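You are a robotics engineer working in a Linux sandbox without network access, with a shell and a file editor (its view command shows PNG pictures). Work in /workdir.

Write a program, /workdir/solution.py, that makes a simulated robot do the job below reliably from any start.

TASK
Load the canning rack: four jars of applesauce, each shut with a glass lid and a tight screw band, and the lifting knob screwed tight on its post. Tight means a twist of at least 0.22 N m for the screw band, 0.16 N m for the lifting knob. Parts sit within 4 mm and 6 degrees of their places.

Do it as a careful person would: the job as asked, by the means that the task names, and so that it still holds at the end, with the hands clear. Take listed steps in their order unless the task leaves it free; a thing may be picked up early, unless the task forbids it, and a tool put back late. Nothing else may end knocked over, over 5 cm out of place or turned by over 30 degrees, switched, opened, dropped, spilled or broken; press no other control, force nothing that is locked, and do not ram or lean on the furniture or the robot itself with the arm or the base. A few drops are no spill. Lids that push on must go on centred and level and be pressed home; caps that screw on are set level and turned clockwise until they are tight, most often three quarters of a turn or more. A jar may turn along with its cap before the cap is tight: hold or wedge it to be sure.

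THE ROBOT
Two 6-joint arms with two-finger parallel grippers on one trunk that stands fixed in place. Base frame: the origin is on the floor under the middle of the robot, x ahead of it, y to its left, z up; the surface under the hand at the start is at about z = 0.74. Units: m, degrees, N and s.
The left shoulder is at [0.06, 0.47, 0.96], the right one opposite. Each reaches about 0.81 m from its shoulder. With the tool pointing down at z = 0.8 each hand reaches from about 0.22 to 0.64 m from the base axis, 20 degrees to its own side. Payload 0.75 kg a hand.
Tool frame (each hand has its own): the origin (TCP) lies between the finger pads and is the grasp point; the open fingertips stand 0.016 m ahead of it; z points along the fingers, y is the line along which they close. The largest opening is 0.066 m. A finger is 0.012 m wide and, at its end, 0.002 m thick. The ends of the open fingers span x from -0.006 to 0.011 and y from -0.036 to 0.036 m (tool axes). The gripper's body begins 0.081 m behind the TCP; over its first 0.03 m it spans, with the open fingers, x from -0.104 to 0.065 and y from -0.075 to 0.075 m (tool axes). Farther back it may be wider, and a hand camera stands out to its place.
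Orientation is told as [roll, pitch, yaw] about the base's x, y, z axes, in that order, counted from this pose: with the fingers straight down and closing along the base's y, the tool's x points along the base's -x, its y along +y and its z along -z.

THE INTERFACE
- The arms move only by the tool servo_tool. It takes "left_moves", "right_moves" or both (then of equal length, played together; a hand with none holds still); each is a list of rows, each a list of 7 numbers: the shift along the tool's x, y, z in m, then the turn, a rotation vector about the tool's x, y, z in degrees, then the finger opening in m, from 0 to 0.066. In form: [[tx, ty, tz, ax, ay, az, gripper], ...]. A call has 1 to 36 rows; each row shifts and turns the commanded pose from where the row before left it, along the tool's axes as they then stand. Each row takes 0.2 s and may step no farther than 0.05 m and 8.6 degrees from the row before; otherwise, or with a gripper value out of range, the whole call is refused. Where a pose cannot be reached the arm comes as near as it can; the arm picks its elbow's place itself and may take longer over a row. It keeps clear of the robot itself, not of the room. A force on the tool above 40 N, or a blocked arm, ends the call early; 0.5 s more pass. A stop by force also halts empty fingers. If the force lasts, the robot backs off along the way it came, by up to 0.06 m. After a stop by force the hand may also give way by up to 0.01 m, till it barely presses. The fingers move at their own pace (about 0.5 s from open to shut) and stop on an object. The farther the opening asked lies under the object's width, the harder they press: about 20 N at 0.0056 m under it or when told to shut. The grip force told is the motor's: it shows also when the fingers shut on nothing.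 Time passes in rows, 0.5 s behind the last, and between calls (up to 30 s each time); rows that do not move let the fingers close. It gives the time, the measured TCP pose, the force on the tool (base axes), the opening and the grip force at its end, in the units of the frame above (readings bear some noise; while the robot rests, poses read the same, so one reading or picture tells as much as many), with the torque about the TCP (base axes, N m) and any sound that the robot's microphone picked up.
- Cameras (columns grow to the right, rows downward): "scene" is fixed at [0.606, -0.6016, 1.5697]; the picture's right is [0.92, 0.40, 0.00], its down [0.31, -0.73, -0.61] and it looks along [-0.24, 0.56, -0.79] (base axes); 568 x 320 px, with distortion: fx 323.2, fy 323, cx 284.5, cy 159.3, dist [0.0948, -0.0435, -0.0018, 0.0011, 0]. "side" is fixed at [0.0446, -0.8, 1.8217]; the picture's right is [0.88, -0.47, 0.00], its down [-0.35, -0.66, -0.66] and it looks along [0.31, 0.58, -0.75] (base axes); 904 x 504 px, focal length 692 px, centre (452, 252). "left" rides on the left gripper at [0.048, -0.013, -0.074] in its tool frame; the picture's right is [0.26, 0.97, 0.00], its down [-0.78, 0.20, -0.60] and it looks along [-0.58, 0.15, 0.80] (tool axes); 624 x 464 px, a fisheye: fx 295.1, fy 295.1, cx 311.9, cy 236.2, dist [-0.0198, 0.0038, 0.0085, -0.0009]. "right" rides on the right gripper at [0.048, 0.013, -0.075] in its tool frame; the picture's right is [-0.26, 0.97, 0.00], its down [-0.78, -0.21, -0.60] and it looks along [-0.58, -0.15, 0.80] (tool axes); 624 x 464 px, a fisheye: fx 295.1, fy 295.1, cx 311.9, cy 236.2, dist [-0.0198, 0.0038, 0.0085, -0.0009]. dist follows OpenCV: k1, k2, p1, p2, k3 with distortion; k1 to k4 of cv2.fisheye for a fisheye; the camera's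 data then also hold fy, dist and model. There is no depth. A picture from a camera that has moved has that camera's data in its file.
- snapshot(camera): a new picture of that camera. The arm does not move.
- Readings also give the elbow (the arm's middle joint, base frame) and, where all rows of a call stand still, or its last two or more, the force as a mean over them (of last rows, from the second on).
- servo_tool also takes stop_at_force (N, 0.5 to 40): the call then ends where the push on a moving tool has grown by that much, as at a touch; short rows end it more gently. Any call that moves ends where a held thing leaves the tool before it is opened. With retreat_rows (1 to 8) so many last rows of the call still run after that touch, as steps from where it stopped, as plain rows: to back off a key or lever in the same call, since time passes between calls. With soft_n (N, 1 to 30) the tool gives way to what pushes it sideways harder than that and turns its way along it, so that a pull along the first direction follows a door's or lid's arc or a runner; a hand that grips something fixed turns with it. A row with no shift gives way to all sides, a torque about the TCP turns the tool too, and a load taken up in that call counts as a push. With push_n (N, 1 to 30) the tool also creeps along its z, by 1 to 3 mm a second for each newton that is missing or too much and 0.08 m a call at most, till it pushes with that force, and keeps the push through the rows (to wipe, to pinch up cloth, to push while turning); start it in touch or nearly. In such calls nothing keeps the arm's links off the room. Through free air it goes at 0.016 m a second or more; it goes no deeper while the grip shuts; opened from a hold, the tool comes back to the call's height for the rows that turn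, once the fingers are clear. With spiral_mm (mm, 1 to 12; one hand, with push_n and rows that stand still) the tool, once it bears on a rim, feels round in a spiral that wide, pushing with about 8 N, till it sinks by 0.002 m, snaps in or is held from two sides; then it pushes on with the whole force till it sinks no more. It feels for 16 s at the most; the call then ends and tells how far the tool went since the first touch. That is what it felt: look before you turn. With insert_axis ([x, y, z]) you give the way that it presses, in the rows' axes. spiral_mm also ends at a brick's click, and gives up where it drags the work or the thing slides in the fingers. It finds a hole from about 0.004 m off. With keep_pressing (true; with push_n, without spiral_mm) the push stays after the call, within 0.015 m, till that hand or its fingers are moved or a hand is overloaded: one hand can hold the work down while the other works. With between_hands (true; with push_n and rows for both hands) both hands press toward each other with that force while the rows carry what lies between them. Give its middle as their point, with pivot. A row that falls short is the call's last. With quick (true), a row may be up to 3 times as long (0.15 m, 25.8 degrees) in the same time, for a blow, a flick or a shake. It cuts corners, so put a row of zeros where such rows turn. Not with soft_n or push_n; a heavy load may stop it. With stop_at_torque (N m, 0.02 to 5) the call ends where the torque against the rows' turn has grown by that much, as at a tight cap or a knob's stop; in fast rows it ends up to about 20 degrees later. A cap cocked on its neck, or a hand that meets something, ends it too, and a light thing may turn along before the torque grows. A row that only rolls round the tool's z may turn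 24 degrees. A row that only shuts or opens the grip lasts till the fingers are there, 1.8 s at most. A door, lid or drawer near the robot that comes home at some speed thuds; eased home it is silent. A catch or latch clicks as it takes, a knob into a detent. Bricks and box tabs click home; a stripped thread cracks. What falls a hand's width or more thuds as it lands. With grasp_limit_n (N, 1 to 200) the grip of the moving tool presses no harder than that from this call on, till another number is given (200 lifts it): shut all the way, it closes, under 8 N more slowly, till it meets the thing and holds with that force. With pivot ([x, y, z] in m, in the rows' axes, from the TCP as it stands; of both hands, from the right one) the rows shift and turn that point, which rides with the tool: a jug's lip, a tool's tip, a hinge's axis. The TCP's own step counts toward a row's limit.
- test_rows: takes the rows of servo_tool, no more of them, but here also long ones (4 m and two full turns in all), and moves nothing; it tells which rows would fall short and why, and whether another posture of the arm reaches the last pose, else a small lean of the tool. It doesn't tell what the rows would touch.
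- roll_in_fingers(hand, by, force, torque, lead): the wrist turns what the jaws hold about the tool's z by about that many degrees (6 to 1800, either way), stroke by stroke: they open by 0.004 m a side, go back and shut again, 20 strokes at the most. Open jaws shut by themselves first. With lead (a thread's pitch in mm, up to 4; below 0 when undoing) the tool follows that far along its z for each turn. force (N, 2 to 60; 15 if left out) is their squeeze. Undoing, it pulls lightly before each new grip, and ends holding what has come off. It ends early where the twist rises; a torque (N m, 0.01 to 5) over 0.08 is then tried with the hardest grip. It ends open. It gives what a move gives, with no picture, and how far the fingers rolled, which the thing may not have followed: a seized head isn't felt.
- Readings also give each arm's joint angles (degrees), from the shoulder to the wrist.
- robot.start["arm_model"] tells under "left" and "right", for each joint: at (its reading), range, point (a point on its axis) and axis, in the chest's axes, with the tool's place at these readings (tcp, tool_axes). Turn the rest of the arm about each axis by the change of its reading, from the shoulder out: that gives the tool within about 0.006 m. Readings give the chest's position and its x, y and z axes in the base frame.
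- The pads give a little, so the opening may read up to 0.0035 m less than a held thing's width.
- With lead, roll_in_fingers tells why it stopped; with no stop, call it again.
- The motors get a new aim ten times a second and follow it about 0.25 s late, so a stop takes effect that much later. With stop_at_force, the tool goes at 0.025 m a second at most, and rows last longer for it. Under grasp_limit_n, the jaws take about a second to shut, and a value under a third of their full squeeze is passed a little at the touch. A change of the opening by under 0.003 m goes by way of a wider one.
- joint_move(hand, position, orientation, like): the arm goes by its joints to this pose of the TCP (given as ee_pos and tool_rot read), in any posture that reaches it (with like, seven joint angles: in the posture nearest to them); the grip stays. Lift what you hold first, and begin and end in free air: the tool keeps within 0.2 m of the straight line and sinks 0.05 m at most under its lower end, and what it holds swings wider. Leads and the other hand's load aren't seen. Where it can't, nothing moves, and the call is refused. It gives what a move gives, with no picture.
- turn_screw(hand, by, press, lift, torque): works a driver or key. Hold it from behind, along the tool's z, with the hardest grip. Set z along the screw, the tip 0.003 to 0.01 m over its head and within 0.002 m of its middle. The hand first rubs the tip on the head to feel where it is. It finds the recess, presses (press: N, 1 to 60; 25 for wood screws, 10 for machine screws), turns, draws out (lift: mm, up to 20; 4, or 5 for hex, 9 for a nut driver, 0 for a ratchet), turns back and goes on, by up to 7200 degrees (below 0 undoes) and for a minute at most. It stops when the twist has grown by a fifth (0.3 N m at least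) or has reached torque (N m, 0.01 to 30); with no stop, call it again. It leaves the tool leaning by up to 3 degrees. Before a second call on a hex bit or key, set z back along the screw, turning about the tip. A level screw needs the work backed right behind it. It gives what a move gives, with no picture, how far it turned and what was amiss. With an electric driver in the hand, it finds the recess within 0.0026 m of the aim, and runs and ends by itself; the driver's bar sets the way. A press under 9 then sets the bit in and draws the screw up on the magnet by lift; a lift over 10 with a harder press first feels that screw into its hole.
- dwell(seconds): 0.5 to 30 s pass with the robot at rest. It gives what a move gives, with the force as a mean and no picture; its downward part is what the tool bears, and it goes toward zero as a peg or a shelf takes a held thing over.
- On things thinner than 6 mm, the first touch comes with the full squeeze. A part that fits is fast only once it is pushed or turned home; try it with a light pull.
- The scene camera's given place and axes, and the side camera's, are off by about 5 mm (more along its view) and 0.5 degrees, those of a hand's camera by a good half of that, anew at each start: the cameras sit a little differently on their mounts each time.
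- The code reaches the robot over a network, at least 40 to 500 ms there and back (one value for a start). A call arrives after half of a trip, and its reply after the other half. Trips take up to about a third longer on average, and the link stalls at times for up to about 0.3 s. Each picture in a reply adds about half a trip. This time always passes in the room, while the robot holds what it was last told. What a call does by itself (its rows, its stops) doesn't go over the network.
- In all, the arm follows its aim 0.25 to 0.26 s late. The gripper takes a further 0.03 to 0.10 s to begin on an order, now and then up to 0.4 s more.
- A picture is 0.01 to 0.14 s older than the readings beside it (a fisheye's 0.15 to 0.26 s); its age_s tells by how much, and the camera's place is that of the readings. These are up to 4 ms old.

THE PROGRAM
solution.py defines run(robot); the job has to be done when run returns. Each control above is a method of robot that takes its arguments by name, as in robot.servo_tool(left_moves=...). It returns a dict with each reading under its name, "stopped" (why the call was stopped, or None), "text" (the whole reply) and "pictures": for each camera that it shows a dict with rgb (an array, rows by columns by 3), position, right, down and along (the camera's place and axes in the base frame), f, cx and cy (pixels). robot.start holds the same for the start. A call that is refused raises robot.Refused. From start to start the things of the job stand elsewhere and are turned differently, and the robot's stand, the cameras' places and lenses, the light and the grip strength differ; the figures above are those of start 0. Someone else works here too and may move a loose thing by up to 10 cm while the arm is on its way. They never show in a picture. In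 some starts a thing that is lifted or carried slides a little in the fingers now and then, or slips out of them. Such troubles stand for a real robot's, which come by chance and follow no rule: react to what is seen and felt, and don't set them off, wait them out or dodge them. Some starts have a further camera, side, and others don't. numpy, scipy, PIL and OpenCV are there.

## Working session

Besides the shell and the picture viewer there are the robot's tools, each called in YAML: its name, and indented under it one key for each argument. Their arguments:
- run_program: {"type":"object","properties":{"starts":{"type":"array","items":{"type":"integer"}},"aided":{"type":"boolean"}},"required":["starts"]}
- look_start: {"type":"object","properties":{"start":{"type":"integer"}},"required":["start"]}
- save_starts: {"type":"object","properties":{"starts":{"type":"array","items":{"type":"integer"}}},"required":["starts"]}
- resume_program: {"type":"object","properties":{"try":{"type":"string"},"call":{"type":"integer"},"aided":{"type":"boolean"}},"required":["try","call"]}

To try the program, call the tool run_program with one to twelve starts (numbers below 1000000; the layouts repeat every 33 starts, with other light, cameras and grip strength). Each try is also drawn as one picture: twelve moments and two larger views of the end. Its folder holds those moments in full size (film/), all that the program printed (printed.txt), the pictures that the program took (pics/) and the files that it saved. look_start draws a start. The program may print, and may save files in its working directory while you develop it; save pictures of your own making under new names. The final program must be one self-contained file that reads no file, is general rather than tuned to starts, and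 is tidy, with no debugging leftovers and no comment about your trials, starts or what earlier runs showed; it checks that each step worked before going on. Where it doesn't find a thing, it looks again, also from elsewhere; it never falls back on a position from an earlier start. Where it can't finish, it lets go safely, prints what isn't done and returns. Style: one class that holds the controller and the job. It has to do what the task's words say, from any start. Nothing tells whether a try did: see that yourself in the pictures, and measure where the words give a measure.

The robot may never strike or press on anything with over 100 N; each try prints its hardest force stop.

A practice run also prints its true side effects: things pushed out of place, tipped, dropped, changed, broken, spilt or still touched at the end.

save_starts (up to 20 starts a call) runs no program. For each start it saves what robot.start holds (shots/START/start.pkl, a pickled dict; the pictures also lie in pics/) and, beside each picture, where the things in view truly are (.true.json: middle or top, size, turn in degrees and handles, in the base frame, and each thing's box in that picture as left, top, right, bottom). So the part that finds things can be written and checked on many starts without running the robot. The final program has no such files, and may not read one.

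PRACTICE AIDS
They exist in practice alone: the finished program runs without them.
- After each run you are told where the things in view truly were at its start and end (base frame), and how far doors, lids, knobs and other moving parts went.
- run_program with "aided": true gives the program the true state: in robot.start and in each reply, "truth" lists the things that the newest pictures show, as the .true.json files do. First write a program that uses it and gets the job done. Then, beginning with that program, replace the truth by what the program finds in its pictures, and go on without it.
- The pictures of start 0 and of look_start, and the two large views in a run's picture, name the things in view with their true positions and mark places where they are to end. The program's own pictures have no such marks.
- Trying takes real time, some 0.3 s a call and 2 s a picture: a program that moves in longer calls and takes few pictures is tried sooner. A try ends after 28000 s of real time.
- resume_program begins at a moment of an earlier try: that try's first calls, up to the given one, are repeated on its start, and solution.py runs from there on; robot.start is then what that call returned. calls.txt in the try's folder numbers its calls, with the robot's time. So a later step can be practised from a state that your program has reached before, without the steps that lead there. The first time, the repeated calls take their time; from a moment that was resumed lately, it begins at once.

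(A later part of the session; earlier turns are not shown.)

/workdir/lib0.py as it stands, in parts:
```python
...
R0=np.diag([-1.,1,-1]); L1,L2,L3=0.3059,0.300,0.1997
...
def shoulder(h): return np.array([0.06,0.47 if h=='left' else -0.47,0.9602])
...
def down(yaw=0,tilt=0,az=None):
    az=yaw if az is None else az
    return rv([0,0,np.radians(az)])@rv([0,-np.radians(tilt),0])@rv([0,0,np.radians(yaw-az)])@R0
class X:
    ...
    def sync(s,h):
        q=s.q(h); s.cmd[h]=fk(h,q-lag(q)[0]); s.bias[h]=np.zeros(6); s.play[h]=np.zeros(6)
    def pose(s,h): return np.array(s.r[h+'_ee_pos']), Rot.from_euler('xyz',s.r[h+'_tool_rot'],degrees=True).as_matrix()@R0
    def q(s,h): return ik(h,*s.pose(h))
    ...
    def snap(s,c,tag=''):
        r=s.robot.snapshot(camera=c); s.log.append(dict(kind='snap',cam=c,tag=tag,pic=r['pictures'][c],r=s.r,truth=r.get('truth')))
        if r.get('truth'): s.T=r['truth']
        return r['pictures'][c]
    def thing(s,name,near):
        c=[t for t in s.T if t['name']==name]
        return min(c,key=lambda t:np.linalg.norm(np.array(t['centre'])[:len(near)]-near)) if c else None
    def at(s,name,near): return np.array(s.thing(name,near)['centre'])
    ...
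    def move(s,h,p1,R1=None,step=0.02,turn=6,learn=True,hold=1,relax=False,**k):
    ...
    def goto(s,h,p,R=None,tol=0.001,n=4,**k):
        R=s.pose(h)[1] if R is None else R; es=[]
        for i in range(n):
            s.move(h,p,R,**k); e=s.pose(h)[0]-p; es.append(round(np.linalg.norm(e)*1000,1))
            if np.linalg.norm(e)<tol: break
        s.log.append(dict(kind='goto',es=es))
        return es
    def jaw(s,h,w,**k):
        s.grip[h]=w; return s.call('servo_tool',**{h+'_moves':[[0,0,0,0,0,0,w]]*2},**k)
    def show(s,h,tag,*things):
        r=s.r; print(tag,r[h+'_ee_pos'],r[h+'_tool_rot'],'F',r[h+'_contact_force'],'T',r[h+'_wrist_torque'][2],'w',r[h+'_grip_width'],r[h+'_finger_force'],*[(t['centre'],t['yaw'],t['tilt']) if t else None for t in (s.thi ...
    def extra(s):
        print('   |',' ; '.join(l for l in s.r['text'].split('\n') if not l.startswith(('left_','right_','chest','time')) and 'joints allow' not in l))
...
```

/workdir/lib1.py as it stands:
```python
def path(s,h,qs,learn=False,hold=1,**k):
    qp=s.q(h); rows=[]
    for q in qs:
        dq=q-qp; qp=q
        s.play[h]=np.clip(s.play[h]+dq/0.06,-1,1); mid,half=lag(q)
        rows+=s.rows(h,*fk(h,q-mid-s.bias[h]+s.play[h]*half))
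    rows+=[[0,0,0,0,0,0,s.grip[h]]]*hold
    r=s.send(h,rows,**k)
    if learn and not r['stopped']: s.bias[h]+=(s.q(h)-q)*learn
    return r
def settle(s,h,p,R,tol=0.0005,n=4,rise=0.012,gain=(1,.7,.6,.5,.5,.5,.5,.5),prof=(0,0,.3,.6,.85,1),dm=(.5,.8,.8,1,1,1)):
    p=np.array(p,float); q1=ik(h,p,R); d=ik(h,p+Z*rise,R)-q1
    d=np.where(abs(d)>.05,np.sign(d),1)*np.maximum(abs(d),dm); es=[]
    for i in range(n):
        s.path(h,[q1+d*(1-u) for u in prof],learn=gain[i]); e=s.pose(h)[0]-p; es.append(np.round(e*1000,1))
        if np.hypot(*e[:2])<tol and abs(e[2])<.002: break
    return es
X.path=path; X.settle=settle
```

```bash
cd /workdir && python - <<'E'
import pickle
L=pickle.load(open('runs/013_start1/log.pkl','rb'))
for e in L[:3]:
    print(e['r']['text']); print('--')
E
```

```text
time: 2.2
left_ee_pos: [0.355, 0.0197, 1.0051]
left_tool_rot: [1.1, 0.5, -0.1]
left_contact_force: [-4.9, 10.4, -4.7]
left_wrist_torque: [-0.3, -0.1, -0.13]
left_grip_width: 0.0651
left_finger_force: 0.1
left_joint angles: [56.9, 43.9, 0.0, 32.7, -0.2, 104.6, 56.6]
left_elbow: [0.1981, 0.258, 1.1346]
right_ee_pos: [0.376, -0.1062, 0.9601]
right_tool_rot: [0.2, -0.3, 39.7]
right_contact_force: [-4.1, -12.7, 1.1]
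right_wrist_torque: [0.64, 0.36, 0.07]
right_grip_width: 0.0662
right_finger_force: 0.1
right_joint angles: [49.0, 25.8, 0.0, 72.7, 0.2, 81.2, 9.2]
right_elbow: [0.1799, -0.3342, 1.2041]
right hand out of reach, approached as far as the arm can: row 8 (row 8: the arm would meet the other arm; short by 0.032 m and 5.0 degrees)
right joints allow a turn about the tool's z of: [160.0, -180.0]
chest position: [0.0001, -0.0, 0.9602]
chest axes: [[1.0, 0.0, 0.0], [0.0, 1.0, 0.0], [0.0, 0.0, 1.0]]
--
time: 3.2
left_ee_pos: [0.3554, 0.0203, 1.0052]
left_tool_rot: [1.2, 0.5, -0.2]
left_contact_force: [-4.3, 8.4, -3.5]
left_wrist_torque: [-0.07, -0.15, -0.1]
left_grip_width: 0.0654
left_finger_force: 0.1
left_joint angles: [56.8, 43.9, 0.0, 32.7, -0.2, 104.8, 56.5]
left_elbow: [0.1981, 0.258, 1.1346]
right_ee_pos: [0.3795, -0.1032, 0.9545]
right_tool_rot: [0.1, -0.8, 39.5]
right_contact_force: [2.6, -3.4, 4.4]
right_wrist_torque: [0.34, 0.36, 0.04]
right_grip_width: 0.0662
right_finger_force: 0.0
right_joint angles: [49.0, 26.6, 0.0, 72.5, 0.0, 80.2, 9.4]
right_elbow: [0.185, -0.329, 1.2027]
right hand out of reach, approached as far as the arm can: row 2 (row 2: the arm would meet the other arm; short by 0.018 m and 2.0 degrees)
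right joints allow a turn about the tool's z of: [160.0, -180.0]
chest position: [0.0001, -0.0, 0.9602]
chest axes: [[1.0, 0.0, 0.0], [0.0, 1.0, 0.0], [0.0, 0.0, 1.0]]
--
time: 4.0
left_ee_pos: [0.3554, 0.0203, 1.0052]
left_tool_rot: [1.2, 0.5, -0.2]
left_contact_force: [-4.9, 7.7, -2.9]
left_wrist_torque: [-0.09, -0.15, -0.1]
left_grip_width: 0.0654
left_finger_force: 0.0
left_joint angles: [56.8, 43.9, 0.0, 32.7, -0.2, 104.8, 56.5]
left_elbow: [0.1981, 0.258, 1.1346]
right_ee_pos: [0.3796, -0.1031, 0.9543]
right_tool_rot: [0.2, -0.8, 39.5]
right_contact_force: [1.0, -4.0, 4.5]
right_wrist_torque: [0.39, 0.38, 0.03]
right_grip_width: 0.0662
right_finger_force: 0.1
right_joint angles: [49.0, 26.6, 0.0, 72.5, 0.0, 80.2, 9.4]
right_elbow: [0.185, -0.329, 1.2027]
right hand out of reach, approached as far as the arm can: row 1 (row 1: the arm would meet the other arm; short by 0.037 m and 4.0 degrees)
right joints allow a turn about the tool's z of: [160.0, -180.0]
chest position: [0.0001, -0.0, 0.9602]
chest axes: [[1.0, 0.0, 0.0], [0.0, 1.0, 0.0], [0.0, 0.0, 1.0]]
--
```

```bash
cd /workdir && cat >> lib1.py <<'E'
J='preserving jar'; Ld='glass lid'; B='screw band'; K='lifting knob'; RK='canning rack'
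def azim(h,p):
    d=np.array(p)[:2]-shoulder(h)[:2]; return np.degrees(np.arctan2(d[1],d[0]))
def park(s,h): s.move(h,[0.27,0.42*(1 if h=='left' else -1),1.0],down(),step=.045,turn=8)
def euler(R): return [float(v) for v in Rot.from_matrix(R@R0).as_euler('xyz',degrees=True)]
def jm(s,h,p,R):
    r=s.call('joint_move',hand=h,position=[float(v) for v in p],orientation=euler(R)); s.sync(h); return r
def pick(s,h,name,near,z,R,hover=0.05):
    p=np.array([*near[:2],z]); s.grip[h]=.066
    s.move(h,p+Z*.13,R,step=.04,turn=8); s.move(h,p+Z*hover,R); s.snap(h,'hover '+name); c=s.at(name,near); p[:2]=c[:2]
    s.settle(h,p+Z*.025,R,tol=.001,n=2); s.snap(h,'pre '+name); s.move(h,p,R); s.jaw(h,0); s.show(h,'grip'); s.move(h,p+Z*.13,R); s.snap(h,'held '+name)
def held(s,h,name):
    s.snap(h,'held'); return s.at(name,s.pose(h)[0])-s.pose(h)[0]
def over(s,h,name,tgt,R,n=2):
    for i in range(n):
        off=s.held(h,name); es=s.settle(h,np.array(tgt)-off,R,tol=.0007,n=3)
    s.snap(h,'over '+name); s.show(h,'over',name,J)
X.park=park; X.jm=jm; X.pick=pick; X.held=held; X.over=over
_call=X.call
def call(s,name,**k):
    for h in s.bias: s.bias[h]=np.clip(s.bias[h],-2.5,2.5)
    r=_call(s,name,**k)
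    for l in r['text'].split('\n'):
        if 'out of reach' in l: print('   !!',l[:160])
    return r
X.call=call
E
cat > exp6.py <<'E'
def main(x):
    h='right'; x.park('left'); W=np.array([.368,-.01]); R=down(azim(h,W))
    x.pick(h,Ld,[.355,-.405],.7605,down(azim(h,[.355,-.405])))
    x.move(h,[*W,.88],R,step=.04,turn=8); x.move(h,[*W,.85],R)
    x.over(h,Ld,[*W,.822],R); print('CALL lid over',len(x.log))
    p=x.pose(h)[0]; x.move(h,p-Z*.0135,R); x.show(h,'down'); x.jaw(h,.066); x.move(h,p+Z*.05,R); x.snap(h,'lidded'); x.show(h,'lid',Ld,J)
    x.pick(h,B,[.345,-.315],.7615,down(azim(h,[.345,-.315])))
    x.move(h,[*W,.88],R,step=.04,turn=8); x.move(h,[*W,.85],R)
    W=x.at(J,W)[:2]
    x.over(h,B,[*W,.832],R); print('CALL band over')
    p=x.pose(h)[0]; x.move(h,p-Z*.02,R); x.snap(h,'band on'); x.show(h,'down',B,J,Ld)
E
cat lib0.py lib1.py exp6.py > solution.py
```

```text
(no output)
```

run_program:
  starts: [1]
  aided: true

```text
start 1: the program ran to its end; ended at 65 s after 45 calls; force stops 0; side effects: can band is still touched; picture: runs/014_start1/film.png
truly, at the start (base frame, m): canning rack middle [0.534, -0.001, 0.798], turned -90.0 degrees; preserving jar middle [0.525, 0.194, 0.774], turned 85.0 degrees; glass lid middle [0.355, -0.405, 0.746], turned -174.0 degrees; preserving jar middle [0.368, -0.01, 0.774], turned 177.0 degrees; glass lid middle [0.333, -0.218, 0.754], turned -96.0 degrees; preserving jar middle [0.437, 0.19, 0.774], turned -146.0 degrees; glass lid middle [0.501, -0.212, 0.754], turned 82.0 degrees; preserving jar middle [0.681, 0.195, 0.774], turned -171.0 degrees; glass lid middle [0.568, -0.212, 0.754], turned -111.0 degrees; screw band middle [0.345, -0.315, 0.75], turned 112.0 degrees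; screw band middle [0.45, -0.357, 0.75], turned 31.0 degrees; screw band middle [0.668, -0.357, 0.75], turned 165.0 degrees; screw band middle [0.562, -0.323, 0.75], turned 160.0 degrees; lifting knob middle [0.349, 0.069, 0.757], turned 164.0 degrees; lid board middle [0.463, -0.207, 0.744], turned 82.0 degrees; gear head middle [0.448, -0.435, 0.766], turned -90.0 degrees
truly, at the end (base frame, m): canning rack middle [0.534, -0.001, 0.798], turned -90.0 degrees; preserving jar middle [0.525, 0.194, 0.774], turned 85.0 degrees; glass lid middle [0.369, -0.009, 0.809], turned -133.0 degrees; preserving jar middle [0.369, -0.01, 0.774], turned 177.0 degrees; glass lid middle [0.333, -0.218, 0.754], turned -96.0 degrees; preserving jar middle [0.437, 0.19, 0.774], turned -146.0 degrees; glass lid middle [0.501, -0.212, 0.754], turned 82.0 degrees; preserving jar middle [0.681, 0.195, 0.774], turned -171.0 degrees; glass lid middle [0.568, -0.212, 0.754], turned -111.0 degrees; screw band middle [0.369, -0.01, 0.813], turned 139.0 degrees; screw band middle [0.45, -0.357, 0.75], turned 31.0 degrees; screw band middle [0.668, -0.357, 0.75], turned 165.0 degrees; screw band middle [0.562, -0.323, 0.75], turned 160.0 degrees; lifting knob middle [0.349, 0.069, 0.757], turned 164.0 degrees; lid board middle [0.463, -0.207, 0.744], turned 82.0 degrees; gear head middle [0.448, -0.435, 0.766], turned -90.0 degrees
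grip [0.3547, -0.4058, 0.7593] [-0.1, 0.1, 12.1] F [0.9, 1.0, 6.6] T 0.03 w 0.0468 33.2
  STOP stopped in row 13 (right hand): the held thing left the tool; the commanded pose is now the measured one
over [0.3712, 0.0012, 0.8691] [0.1, 0.1, 56.1] F [-1.0, -1.3, 2.1] T -0.02 w 0.0001 23.8 ([0.367, -0.016, 0.813], -137.0, 16) ([0.368, -0.01, 0.774], 177.0, 0)
CALL lid over 21
down [0.3717, 0.0015, 0.858] [0.0, -0.1, 56.2] F [1.5, 1.2, 3.2] T 0.02 w 0.0001 24.2
lid [0.3716, 0.0019, 0.918] [0.0, -0.2, 56.2] F [3.2, 4.6, -1.2] T 0.0 w 0.066 0.1 ([0.367, -0.016, 0.813], -137.0, 16) ([0.368, -0.01, 0.774], 177.0, 0)
grip [0.3443, -0.316, 0.7609] [-0.3, 0.3, 28.2] F [-2.3, -1.1, 2.5] T 0.0 w 0.0548 33.1
over [0.3665, -0.011, 0.8401] [0.0, 0.0, 56.2] F [-2.5, -2.2, 0.9] T -0.06 w 0.0548 33.4 ([0.369, -0.011, 0.83], 139.0, 1) ([0.368, -0.01, 0.774], 177.0, 0)
CALL band over
down [0.3668, -0.01, 0.8237] [0.0, -0.4, 56.3] F [2.4, 2.5, 7.8] T 0.01 w 0.0548 33.6 ([0.369, -0.01, 0.813], 139.0, 0) ([0.369, -0.01, 0.774], 177.0, 0) ([0.369, -0.009, 0.809], -133.0, 0)
```

```bash
cd /workdir && cat > mont.py <<'E'
import pickle,sys,cv2,numpy as np
def mont(run,sel=None,cols=3,crop=None,k=1,out='v/m.png'):
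    L=[e for e in pickle.load(open(f'runs/{run}/log.pkl','rb')) if e['kind']=='snap']
    ims=[]
    for i,e in enumerate(L):
        if sel is not None and i not in sel: continue
        im=cv2.cvtColor(np.asarray(e['pic']['rgb']),cv2.COLOR_RGB2BGR)
        im=cv2.resize(im,(624,464))
        if crop: im=im[crop[1]:crop[3],crop[0]:crop[2]]
        im=cv2.resize(im,None,fx=k,fy=k,interpolation=cv2.INTER_CUBIC)
        cv2.putText(im,f"{i} {e['tag']}",(4,16),0,.5,(0,255,255),1); ims.append(im)
    while len(ims)%cols: ims.append(ims[0]*0)
    cv2.imwrite(out,np.vstack([np.hstack(ims[i:i+cols]) for i in range(0,len(ims),cols)]))
    return L
E
python - <<'E'
from mont import *
L=mont('014_start1',[1,2,3,6,8,9,12,13],cols=4,crop=(100,0,560,400))
for i,e in enumerate(L):
    t=[(t['centre'],t['tilt']) for t in e['truth'] if t['name']=='glass lid' and np.hypot(*(np.array(t['centre'])-e['r']['right_ee_pos'])[:2])<.03]
    print(i,e['tag'],e['r']['right_ee_pos'],e['r']['right_grip_width'],t)
A=pickle.load(open('runs/014_start1/log.pkl','rb'))
for e in A[:22]:
    if e['kind']=='servo_tool': print(e['r']['time'],e['r']['right_ee_pos'],e['r']['right_grip_width'],e['r']['stopped'],len(e['args'].get('right_moves',[])), [l for l in e['r']['text'].split('\n') if 'sound' in l or 'heard' in l])
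E
```

```text
0 hover glass lid [0.3551, -0.4052, 0.8104] 0.0662 [([0.355, -0.405, 0.746], 0)]
1 pre glass lid [0.3556, -0.4041, 0.7859] 0.0662 [([0.355, -0.405, 0.746], 0)]
2 held glass lid [0.3552, -0.405, 0.8905] 0.0467 [([0.356, -0.406, 0.877], 2)]
3 held [0.3674, -0.0109, 0.8524] 0.0001 [([0.367, -0.016, 0.813], 16)]
4 held [0.3698, -0.0046, 0.86] 0.0001 [([0.367, -0.016, 0.813], 16)]
5 over glass lid [0.3712, 0.0012, 0.8691] 0.0001 [([0.367, -0.016, 0.813], 16)]
6 lidded [0.3716, 0.0019, 0.918] 0.066 [([0.367, -0.016, 0.813], 16)]
7 hover screw band [0.3458, -0.3141, 0.812] 0.066 []
8 pre screw band [0.3446, -0.3147, 0.786] 0.066 []
9 held screw band [0.3479, -0.3153, 0.8923] 0.0548 []
10 held [0.3672, -0.0109, 0.8492] 0.0548 [([0.367, -0.016, 0.813], 16)]
11 held [0.3655, -0.0098, 0.8408] 0.0548 [([0.368, -0.009, 0.809], 0)]
12 over screw band [0.3665, -0.011, 0.8401] 0.0548 [([0.368, -0.009, 0.809], 0)]
13 band on [0.3668, -0.01, 0.8237] 0.0548 [([0.369, -0.009, 0.809], 0)]
3.2 [0.3486, -0.3109, 1.1062] 0.0662 None 0 []
5.6 [0.3537, -0.4052, 0.889] 0.0662 None 9 []
7.6 [0.3551, -0.4052, 0.8104] 0.0662 None 7 []
9.8 [0.3558, -0.406, 0.7857] 0.0662 None 7 []
11.8 [0.3556, -0.4041, 0.7859] 0.0662 None 7 []
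13.6 [0.3551, -0.405, 0.7599] 0.0662 None 5 []
14.8 [0.3547, -0.4058, 0.7593] 0.0468 None 2 []
17.4 [0.3552, -0.405, 0.8905] 0.0467 None 10 []
20.7 [0.3641, -0.0132, 0.8742] 0.0001 stopped in row 13 (right hand): the held thing left the tool; the commanded pose is now the measured one 13 []
22.3 [0.3674, -0.0109, 0.8524] 0.0001 None 5 []
24.5 [0.3701, -0.006, 0.8627] 0.0001 None 7 []
26.5 [0.3679, -0.0059, 0.8598] 0.0001 None 7 []
28.5 [0.3698, -0.0046, 0.86] 0.0001 None 7 []
30.7 [0.3695, 0.0013, 0.8693] 0.0001 None 7 []
32.7 [0.3712, 0.0012, 0.8691] 0.0001 None 7 []
34.2 [0.3717, 0.0015, 0.858] 0.0001 None 4 []
```

View /workdir/v/m.png

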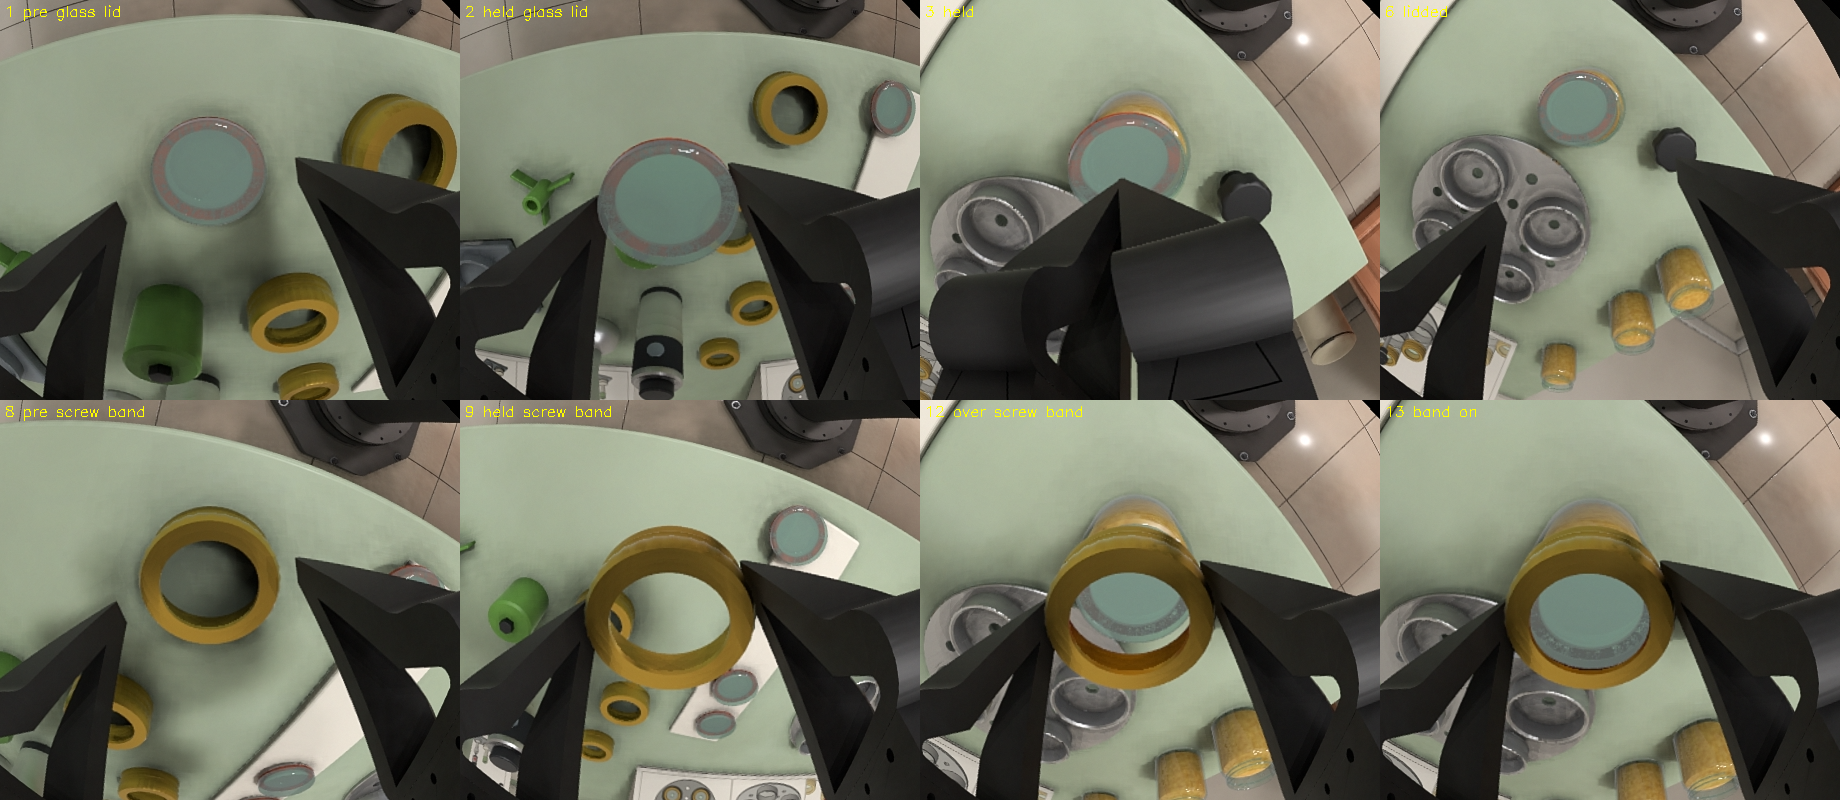

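```bash
cd /workdir && tail -3 runs/014_start1/calls.txt && cat > exp7.py <<'E'
def main(x):
    h='right'; x.snap(h,'s')
    def sh(tag):
        x.snap(h,tag); r=x.r; b=x.thing(B,[.369,-.01]); j=x.thing(J,[.369,-.01])
        print(tag,r['right_ee_pos'],r['right_tool_rot'][2],r['right_contact_force'],'T',r['right_wrist_torque'][2],'b',b['centre'],b['yaw'],b['tilt'],'j',j['centre'],j['yaw'],j['tilt'],'rel',(j['yaw']-b['yaw'])%360)
    sh('0'); print(x.r['right_joint angles'])
    x.cmd[h]=(x.cmd[h][0],x.cmd[h][1])
    for i in range(4):
        x.call('servo_tool',right_moves=[[0,0,0.0002,0,0,20,0]]*2); sh('cw')
    x.extra()
    x.call('servo_tool',right_moves=[[0,0,-0.002,0,0,0,0]]+[[0,0,0,0,0,0,.066]]*3+[[0,0,0,0,0,-20,.066]]*15+[[0,0,0.002,0,0,0,.066]]+[[0,0,0,0,0,0,0]]*3); sh('regrip')
    for i in range(5):
        x.call('servo_tool',right_moves=[[0,0,0.0002,0,0,20,0]]*3); sh('cw')
    x.call('servo_tool',right_moves=[[0,0,-0.002,0,0,0,0]]+[[0,0,0,0,0,0,.066]]*3+[[0,0,0,0,0,-20,.066]]*8+[[0,0,0.002,0,0,0,.066]]+[[0,0,0,0,0,0,0]]*3); sh('regrip')
    x.sync(h); p,R=x.pose(h); x.move(h,p+Z*.02,R); sh('lift')
    x.move(h,p+Z*.12,R); sh('lift')
E
cat lib0.py lib1.py exp7.py > solution.py
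```

```text
43 63.6 s snapshot
44 65.3 s servo_tool
45 65.4 s snapshot
```

resume_program:
  try: "runs/014_start1"
  call: 45
  aided: true

```text
start 1: the program ran to its end; ended at 92 s after 28 calls; force stops 0; side effects: can band is still touched; picture: runs/015_start1/film.png
truly, at the start (base frame, m): canning rack middle [0.534, -0.001, 0.798], turned -90.0 degrees; preserving jar middle [0.525, 0.194, 0.774], turned 85.0 degrees; glass lid middle [0.355, -0.405, 0.746], turned -174.0 degrees; preserving jar middle [0.368, -0.01, 0.774], turned 177.0 degrees; glass lid middle [0.333, -0.218, 0.754], turned -96.0 degrees; preserving jar middle [0.437, 0.19, 0.774], turned -146.0 degrees; glass lid middle [0.501, -0.212, 0.754], turned 82.0 degrees; preserving jar middle [0.681, 0.195, 0.774], turned -171.0 degrees; glass lid middle [0.568, -0.212, 0.754], turned -111.0 degrees; screw band middle [0.345, -0.315, 0.75], turned 112.0 degrees; screw band middle [0.45, -0.357, 0.75], turned 31.0 degrees; screw band middle [0.668, -0.357, 0.75], turned 165.0 degrees; screw band middle [0.562, -0.323, 0.75], turned 160.0 degrees; lifting knob middle [0.349, 0.069, 0.757], turned 164.0 degrees; lid board middle [0.463, -0.207, 0.744], turned 82.0 degrees; gear head middle [0.448, -0.435, 0.766], turned -90.0 degrees
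truly, at the end (base frame, m): canning rack middle [0.534, -0.001, 0.798], turned -90.0 degrees; preserving jar middle [0.525, 0.194, 0.774], turned 85.0 degrees; glass lid middle [0.368, -0.012, 0.922], turned 123.0 degrees; preserving jar middle [0.368, -0.013, 0.887], turned 79.0 degrees; glass lid middle [0.333, -0.218, 0.754], turned -96.0 degrees; preserving jar middle [0.437, 0.19, 0.774], turned -146.0 degrees; glass lid middle [0.501, -0.212, 0.754], turned 82.0 degrees; preserving jar middle [0.681, 0.195, 0.774], turned -171.0 degrees; glass lid middle [0.568, -0.212, 0.754], turned -111.0 degrees; screw band middle [0.368, -0.013, 0.922], turned 42.0 degrees; screw band middle [0.45, -0.357, 0.75], turned 31.0 degrees; screw band middle [0.668, -0.357, 0.75], turned 165.0 degrees; screw band middle [0.562, -0.323, 0.75], turned 160.0 degrees; lifting knob middle [0.349, 0.069, 0.757], turned 164.0 degrees; lid board middle [0.463, -0.207, 0.744], turned 82.0 degrees
0 [0.3679, -0.0078, 0.8249] 56.7 [3.6, 6.0, 12.4] T 0.04 b [0.369, -0.01, 0.813] 138.0 0 j [0.369, -0.01, 0.774] 177.0 0 rel 39.0
[56.4, 49.3, 0.0, 57.4, -0.3, 72.9, -0.3]
cw [0.368, -0.0081, 0.8245] 17.4 [1.1, 2.4, 7.9] T 0.02 b [0.369, -0.01, 0.813] 98.0 0 j [0.369, -0.01, 0.774] 177.0 0 rel 79.0
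cw [0.368, -0.0085, 0.824] -22.6 [-2.7, -3.5, 7.8] T 0.02 b [0.369, -0.01, 0.812] 58.0 0 j [0.369, -0.01, 0.774] 177.0 0 rel 119.0
cw [0.3676, -0.009, 0.8233] -62.5 [3.8, 5.0, 11.5] T 0.03 b [0.369, -0.01, 0.812] 18.0 0 j [0.369, -0.01, 0.774] 176.0 0 rel 158.0
cw [0.3672, -0.0091, 0.8228] -102.5 [-3.7, -3.3, 5.7] T 0.06 b [0.369, -0.01, 0.812] -23.0 0 j [0.369, -0.01, 0.774] 176.0 0 rel 199.0
   | 
regrip [0.3673, -0.0109, 0.8171] -163.5 [2.1, 2.9, 9.2] T -0.02 b [0.37, -0.012, 0.812] -21.0 0 j [0.37, -0.012, 0.774] 176.0 0 rel 197.0
cw [0.3676, -0.0113, 0.8168] 137.6 [2.2, 3.5, 5.5] T 0.03 b [0.37, -0.014, 0.811] -80.0 0 j [0.37, -0.014, 0.774] 160.0 0 rel 240.0
cw [0.3673, -0.0109, 0.8167] 77.5 [1.1, -0.5, 4.9] T 0.03 b [0.368, -0.014, 0.811] -140.0 2 j [0.369, -0.014, 0.775] 158.0 2 rel 298.0
cw [0.3672, -0.0108, 0.8164] 17.2 [-1.5, -2.7, 4.2] T 0.01 b [0.367, -0.013, 0.811] 160.0 2 j [0.367, -0.014, 0.775] 147.0 2 rel 347.0
cw [0.3664, -0.0099, 0.816] -42.7 [-5.9, -7.5, 2.0] T 0.03 b [0.366, -0.011, 0.81] 100.0 2 j [0.366, -0.012, 0.775] 126.0 2 rel 26.0
cw [0.3663, -0.0097, 0.8151] -102.4 [-2.8, -3.5, 1.8] T 0.0 b [0.368, -0.01, 0.81] 40.0 1 j [0.368, -0.01, 0.774] 78.0 1 rel 38.0
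regrip [0.3671, -0.0107, 0.8139] 56.8 [-2.4, -3.0, 4.1] T -0.01 b [0.369, -0.011, 0.809] 42.0 0 j [0.369, -0.011, 0.774] 79.0 0 rel 37.0
lift [0.366, -0.0129, 0.8214] 56.8 [-1.0, -2.5, -5.8] T -0.04 b [0.368, -0.013, 0.817] 42.0 1 j [0.368, -0.014, 0.781] 79.0 1 rel 37.0
lift [0.3659, -0.0123, 0.9268] 56.7 [0.3, -0.1, -6.3] T 0.0 b [0.368, -0.013, 0.922] 42.0 1 j [0.368, -0.013, 0.887] 79.0 1 rel 37.0
```

```bash
cd /workdir && tail -2 runs/015_start1/calls.txt && cat > exp8.py <<'E'
def main(x):
    h='right'; g='left'; x.snap(h,'s')
    def sh(tag,cam=h):
        x.snap(cam,tag); r=x.r; b=x.thing(B,[.369,-.01,.92]); j=x.thing(J,[.369,-.01,.9])
        print(tag,r['right_ee_pos'],r['right_tool_rot'][2],'F',r['right_contact_force'],'T',r['right_wrist_torque'][2],r['left_wrist_torque'][2],'b',b['centre'],b['yaw'],b['tilt'],'j',j['centre'],j['yaw'],j['tilt'],'rel',(j['yaw']-b['yaw'])%360)
    c=x.at(J,[.369,-.01,.9]); az=azim(g,c); R=down(az,90); p=c-Z*.008
    x.jm(g,p-R[:,2]*.09,R); print(x.r['left_joint angles'],x.q(g)); x.show(g,'jm'); x.extra()
    x.move(g,p-R[:,2]*.05,R); x.snap(g,'side0'); x.snap('side','side')
    x.goto(g,p-R[:,2]*.04,R); x.snap(g,'side1');x.show(g,'pre')
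    x.move(g,p,R); x.snap(g,'side2'); x.show(g,'at'); x.jaw(g,0); x.show(g,'grip'); sh('grip'); x.snap(g,'side3'); x.snap('side','side'); x.snap('scene','side')
    x.call('servo_tool',right_moves=[[0,0,0,0,0,0,0]]*2); sh('0')
    for i in range(10):
        x.call('servo_tool',right_moves=[[0,0,0.0,0,0,5,0]]*2); sh('cw')
E
cat lib0.py lib1.py exp8.py > solution.py
```

```text
72 91.3 s servo_tool
73 91.4 s snapshot
```

resume_program:
  try: "runs/015_start1"
  call: 73
  aided: true

```text
start 1: the program ran to its end; ended at 121 s after 39 calls; force stops 0; side effects: can band is still touched; picture: runs/016_start1/film.png
truly, at the start (base frame, m): canning rack middle [0.534, -0.001, 0.798], turned -90.0 degrees; preserving jar middle [0.525, 0.194, 0.774], turned 85.0 degrees; glass lid middle [0.355, -0.405, 0.746], turned -174.0 degrees; preserving jar middle [0.368, -0.01, 0.774], turned 177.0 degrees; glass lid middle [0.333, -0.218, 0.754], turned -96.0 degrees; preserving jar middle [0.437, 0.19, 0.774], turned -146.0 degrees; glass lid middle [0.501, -0.212, 0.754], turned 82.0 degrees; preserving jar middle [0.681, 0.195, 0.774], turned -171.0 degrees; glass lid middle [0.568, -0.212, 0.754], turned -111.0 degrees; screw band middle [0.345, -0.315, 0.75], turned 112.0 degrees; screw band middle [0.45, -0.357, 0.75], turned 31.0 degrees; screw band middle [0.668, -0.357, 0.75], turned 165.0 degrees; screw band middle [0.562, -0.323, 0.75], turned 160.0 degrees; lifting knob middle [0.349, 0.069, 0.757], turned 164.0 degrees; lid board middle [0.463, -0.207, 0.744], turned 82.0 degrees; gear head middle [0.448, -0.435, 0.766], turned -90.0 degrees
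truly, at the end (base frame, m): canning rack middle [0.534, -0.001, 0.798], turned -90.0 degrees; preserving jar middle [0.525, 0.194, 0.774], turned 85.0 degrees; glass lid middle [0.369, -0.013, 0.936], turned 29.0 degrees; preserving jar middle [0.371, -0.013, 0.901], turned -14.0 degrees; glass lid middle [0.333, -0.218, 0.754], turned -96.0 degrees; preserving jar middle [0.437, 0.19, 0.774], turned -146.0 degrees; glass lid middle [0.501, -0.212, 0.754], turned 82.0 degrees; preserving jar middle [0.681, 0.195, 0.774], turned -171.0 degrees; glass lid middle [0.568, -0.212, 0.754], turned -111.0 degrees; screw band middle [0.369, -0.013, 0.936], turned -57.0 degrees; screw band middle [0.45, -0.357, 0.75], turned 31.0 degrees; screw band middle [0.668, -0.357, 0.75], turned 165.0 degrees; screw band middle [0.562, -0.323, 0.75], turned 160.0 degrees; lifting knob middle [0.349, 0.069, 0.757], turned 164.0 degrees; lid board middle [0.463, -0.207, 0.744], turned 82.0 degrees
left hand out of reach, approached as far as the arm can: row 11 (row 11: the arm would meet the robot's body; short by 0.013 m and 6.0 degrees)
   !! left hand out of reach, approached as far as the arm can: row 1 (row 1: the arm would meet the robot's body; short by 0.014 m and 7.0 degrees)
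   !! left hand out of reach, approached as far as the arm can: row 1 (row 1: the arm would meet the robot's body; short by 0.022 m and 8.0 degrees)
pre [0.1924, 0.0221, 0.8523] [-99.2, -82.5, -9.0] F [4.5, -0.7, -0.9] T -0.21 w 0.066 0.1
   !! left hand out of reach, approached as far as the arm can: row 2 (row 2: the arm would meet the robot's body; short by 0.006 m and 2.0 degrees)
at [0.1616, 0.0416, 0.8676] [-152.4, -82.9, 31.1] F [-3.6, 2.9, 4.0] T 0.1 w 0.0658 0.0
grip [0.1619, 0.0418, 0.8681] [-156.4, -82.6, 35.0] F [-1.6, 1.4, 2.4] T 0.06 w 0.0 22.9
grip [0.3676, -0.0118, 0.9367] 56.8 F [2.0, 1.5, -3.2] T 0.03 0.06 b [0.37, -0.012, 0.932] 43.0 0 j [0.37, -0.012, 0.897] 86.0 0 rel 43.0
0 [0.3672, -0.0117, 0.9371] 56.8 F [2.1, 3.4, -3.0] T 0.01 0.02 b [0.37, -0.012, 0.933] 43.0 0 j [0.37, -0.012, 0.897] 86.0 0 rel 43.0
cw [0.367, -0.0115, 0.9374] 47.3 F [5.3, 8.3, -2.0] T 0.01 0.03 b [0.37, -0.012, 0.933] 33.0 0 j [0.37, -0.012, 0.897] 77.0 0 rel 44.0
cw [0.3667, -0.0105, 0.9374] 37.3 F [3.7, 5.4, -1.6] T 0.02 0.06 b [0.37, -0.011, 0.933] 23.0 1 j [0.37, -0.011, 0.897] 67.0 1 rel 44.0
cw [0.3663, -0.0112, 0.9353] 26.9 F [7.2, 10.3, -1.3] T 0.03 0.01 b [0.37, -0.012, 0.931] 13.0 0 j [0.37, -0.012, 0.895] 57.0 0 rel 44.0
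cw [0.3661, -0.011, 0.9356] 17.2 F [3.8, 4.6, -2.9] T 0.02 0.02 b [0.37, -0.012, 0.931] 3.0 1 j [0.37, -0.012, 0.896] 47.0 1 rel 44.0
cw [0.366, -0.0108, 0.9357] 7.2 F [0.8, 0.2, -4.1] T 0.0 0.03 b [0.37, -0.012, 0.931] -7.0 1 j [0.37, -0.012, 0.896] 37.0 1 rel 44.0
cw [0.3655, -0.0105, 0.9361] -2.8 F [0.9, 1.2, -2.9] T 0.01 0.05 b [0.369, -0.013, 0.932] -17.0 1 j [0.37, -0.012, 0.896] 27.0 1 rel 44.0
cw [0.3658, -0.0106, 0.9366] -12.7 F [2.3, 1.7, -4.2] T -0.03 0.03 b [0.369, -0.013, 0.932] -27.0 1 j [0.37, -0.013, 0.897] 17.0 1 rel 44.0
cw [0.3659, -0.0106, 0.9369] -22.8 F [3.0, 5.4, -2.2] T -0.01 0.06 b [0.369, -0.013, 0.932] -37.0 2 j [0.37, -0.013, 0.897] 7.0 2 rel 44.0
cw [0.3662, -0.0105, 0.9396] -33.0 F [-3.8, -4.8, -6.2] T 0.0 0.04 b [0.369, -0.014, 0.935] -47.0 2 j [0.37, -0.014, 0.9] -3.0 2 rel 44.0
cw [0.3663, -0.0094, 0.9403] -42.9 F [5.2, 8.6, 0.1] T 0.0 0.05 b [0.369, -0.013, 0.936] -57.0 2 j [0.37, -0.013, 0.901] -13.0 2 rel 44.0
```

```bash
cd /workdir && head -12 runs/016_start1/printed.txt | cut -c1-400; python - <<'E'
import pickle,numpy as np
from geo import *
A=pickle.load(open('runs/016_start1/log.pkl','rb'))
for e in A[:6]:
    if e['kind']!='snap': print(e['kind'],e['args'] if e['kind']=='joint_move' else np.round(e['args']['left_moves'],3)); print(e['r']['text'][:420])
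E
```

```text
solution.py:147: UserWarning: Gimbal lock detected. Setting third angle to zero since it is not possible to uniquely determine all angles.
  x.jm(g,p-R[:,2]*.09,R); print(x.r['left_joint angles'],x.q(g)); x.show(g,'jm'); x.extra()
[57.4, 34.9, 0.0, 132.9, 0.0, -77.3, 0.2] [ -57.3618   46.1476  121.6712 -179.9598   77.3934  179.7288]
jm [0.3207, 0.0627, 0.8774] [-31.7, -89.5, -25.7] F [1.2, -2.4, 3.5] T 0.02 w 0.0661 0.1
   | 
   !! left hand out of reach, approached as far as the arm can: row 11 (row 11: the arm would meet the robot's body; short by 0.013 m and 6.0 degrees)
   !! left hand out of reach, approached as far as the arm can: row 1 (row 1: the arm would meet the robot's body; short by 0.014 m and 7.0 degrees)
   !! left hand out of reach, approached as far as the arm can: row 1 (row 1: the arm would meet the robot's body; short by 0.022 m and 8.0 degrees)
pre [0.1924, 0.0221, 0.8523] [-99.2, -82.5, -9.0] F [4.5, -0.7, -0.9] T -0.21 w 0.066 0.1
   !! left hand out of reach, approached as far as the arm can: row 2 (row 2: the arm would meet the robot's body; short by 0.006 m and 2.0 degrees)
at [0.1616, 0.0416, 0.8676] [-152.4, -82.9, 31.1] F [-3.6, 2.9, 4.0] T 0.1 w 0.0658 0.0
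grip [0.1619, 0.0418, 0.8681] [-156.4, -82.6, 35.0] F [-1.6, 1.4, 2.4] T 0.06 w 0.0 22.9
joint_move {'hand': 'left', 'position': [0.3196100652544384, 0.06288421585099428, 0.879], 'orientation': [-57.47510971220896, -89.99999999999999, 0.0]}
time: 95.2
left_ee_pos: [0.3207, 0.0627, 0.8774]
left_tool_rot: [-31.7, -89.5, -25.7]
left_contact_force: [1.2, -2.4, 3.5]
left_wrist_torque: [0.19, 0.12, 0.02]
left_grip_width: 0.0661
left_finger_force: 0.1
left_joint angles: [57.4, 34.9, 0.0, 132.9, 0.0, -77.3, 0.2]
left_elbow: [0.1813, 0.2832, 1.1714]
right_ee_pos: [0.3665, -0.0118, 0.9323]
right_tool_rot: [-0.5, 0.6, 56.9]
right_contact_force: [-0.7, -0.8, -5.9]

servo_tool [[ 0.005 -0.002  0.021  0.15   0.42   0.289  0.066]
 [-0.001 -0.     0.012 -0.006 -0.136  0.067  0.066]
 [-0.    -0.     0.005 -0.    -0.063  0.032  0.066]
 [-0.    -0.     0.002  0.    -0.027  0.014  0.066]
 [ 0.     0.     0.     0.     0.     0.     0.066]]
time: 96.8
left_ee_pos: [0.3399, 0.0306, 0.8686]
left_tool_rot: [20.2, -88.7, -77.8]
left_contact_force: [-1.8, 3.4, 4.0]
left_wrist_torque: [0.14, 0.06, -0.04]
left_grip_width: 0.0661
left_finger_force: 0.1
left_joint angles: [57.5, 38.1, 0.0, 124.6, -0.1, -71.4, -0.5]
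left_elbow: [0.1863, 0.2733, 1.1586]
right_ee_pos: [0.3665, -0.0115, 0.9331]
right_tool_rot: [-0.5, 0.5, 56.9]
right_contact_force: [-0.7, 0.6, -4.5]
servo_tool [[-2.00e-03  0.00e+00  1.00e-03  1.61e-01 -2.34e-01 -8.06e+00  6.60e-02]
 [-2.00e-03 -0.00e+00  1.00e-03  1.61e-01 -2.34e-01 -8.06e+00  6.60e-02]
 [-2.00e-03 -1.00e-03  1.00e-03  1.61e-01 -2.34e-01 -8.06e+00  6.60e-02]
 [-2.00e-03 -1.00e-03  1.00e-03  1.61e-01 -2.34e-01 -8.06e+00  6.60e-02]
 [-2.00e-03 -1.00e-03  1.00e-03  1.61e-01 -2.34e-01 -8.06e+00  6.60e-02]
 [-2.00e-03 -2.00e-03  1.00e-03  1.61e-01 -2.34e-01 -8.06e+00  6.60e-02]
 [-2.00e-03 -2.00e-03  1.00e-03  1.61e-01 -2.34e-01 -8.06e+00  6.60e-02]
 [-1.00e-03 -2.00e-03  1.00e-03  1.61e-01 -2.34e-01 -8.06e+00  6.60e-02]
 [-1.00e-03 -2.00e-03  1.00e-03  1.61e-01 -2.34e-01 -8.06e+00  6.60e-02]
 [-1.00e-03 -3.00e-03  3.00e-03  3.23e-01 -1.37e-01 -1.30e-01  6.60e-02]
 [-0.00e+00 -1.00e-03  1.00e-03  1.38e-01 -5.90e-02  3.04e-01  6.60e-02]
 [ 0.00e+00  0.00e+00  0.00e+00  0.00e+00  0.00e+00  0.00e+00  6.60e-02]]
time: 100.2
left_ee_pos: [0.3444, 0.0228, 0.8734]
left_tool_rot: [-89.3, -17.8, 32.4]
left_contact_force: [-0.8, 3.6, -6.4]
left_wrist_torque: [-0.2, -0.14, -0.05]
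left_grip_width: 0.066
left_finger_force: 0.0
left_joint angles: [57.6, 38.1, 0.0, 122.8, 0.2, -70.2, 72.1]
left_elbow: [0.1868, 0.2763, 1.1584]
right_ee_pos: [0.3686, -0.013, 0.9343]
right_tool_rot: [-0.6, 0.4, 56.7]
right_contact_force: [2.4, -1.1, -5.0]
```

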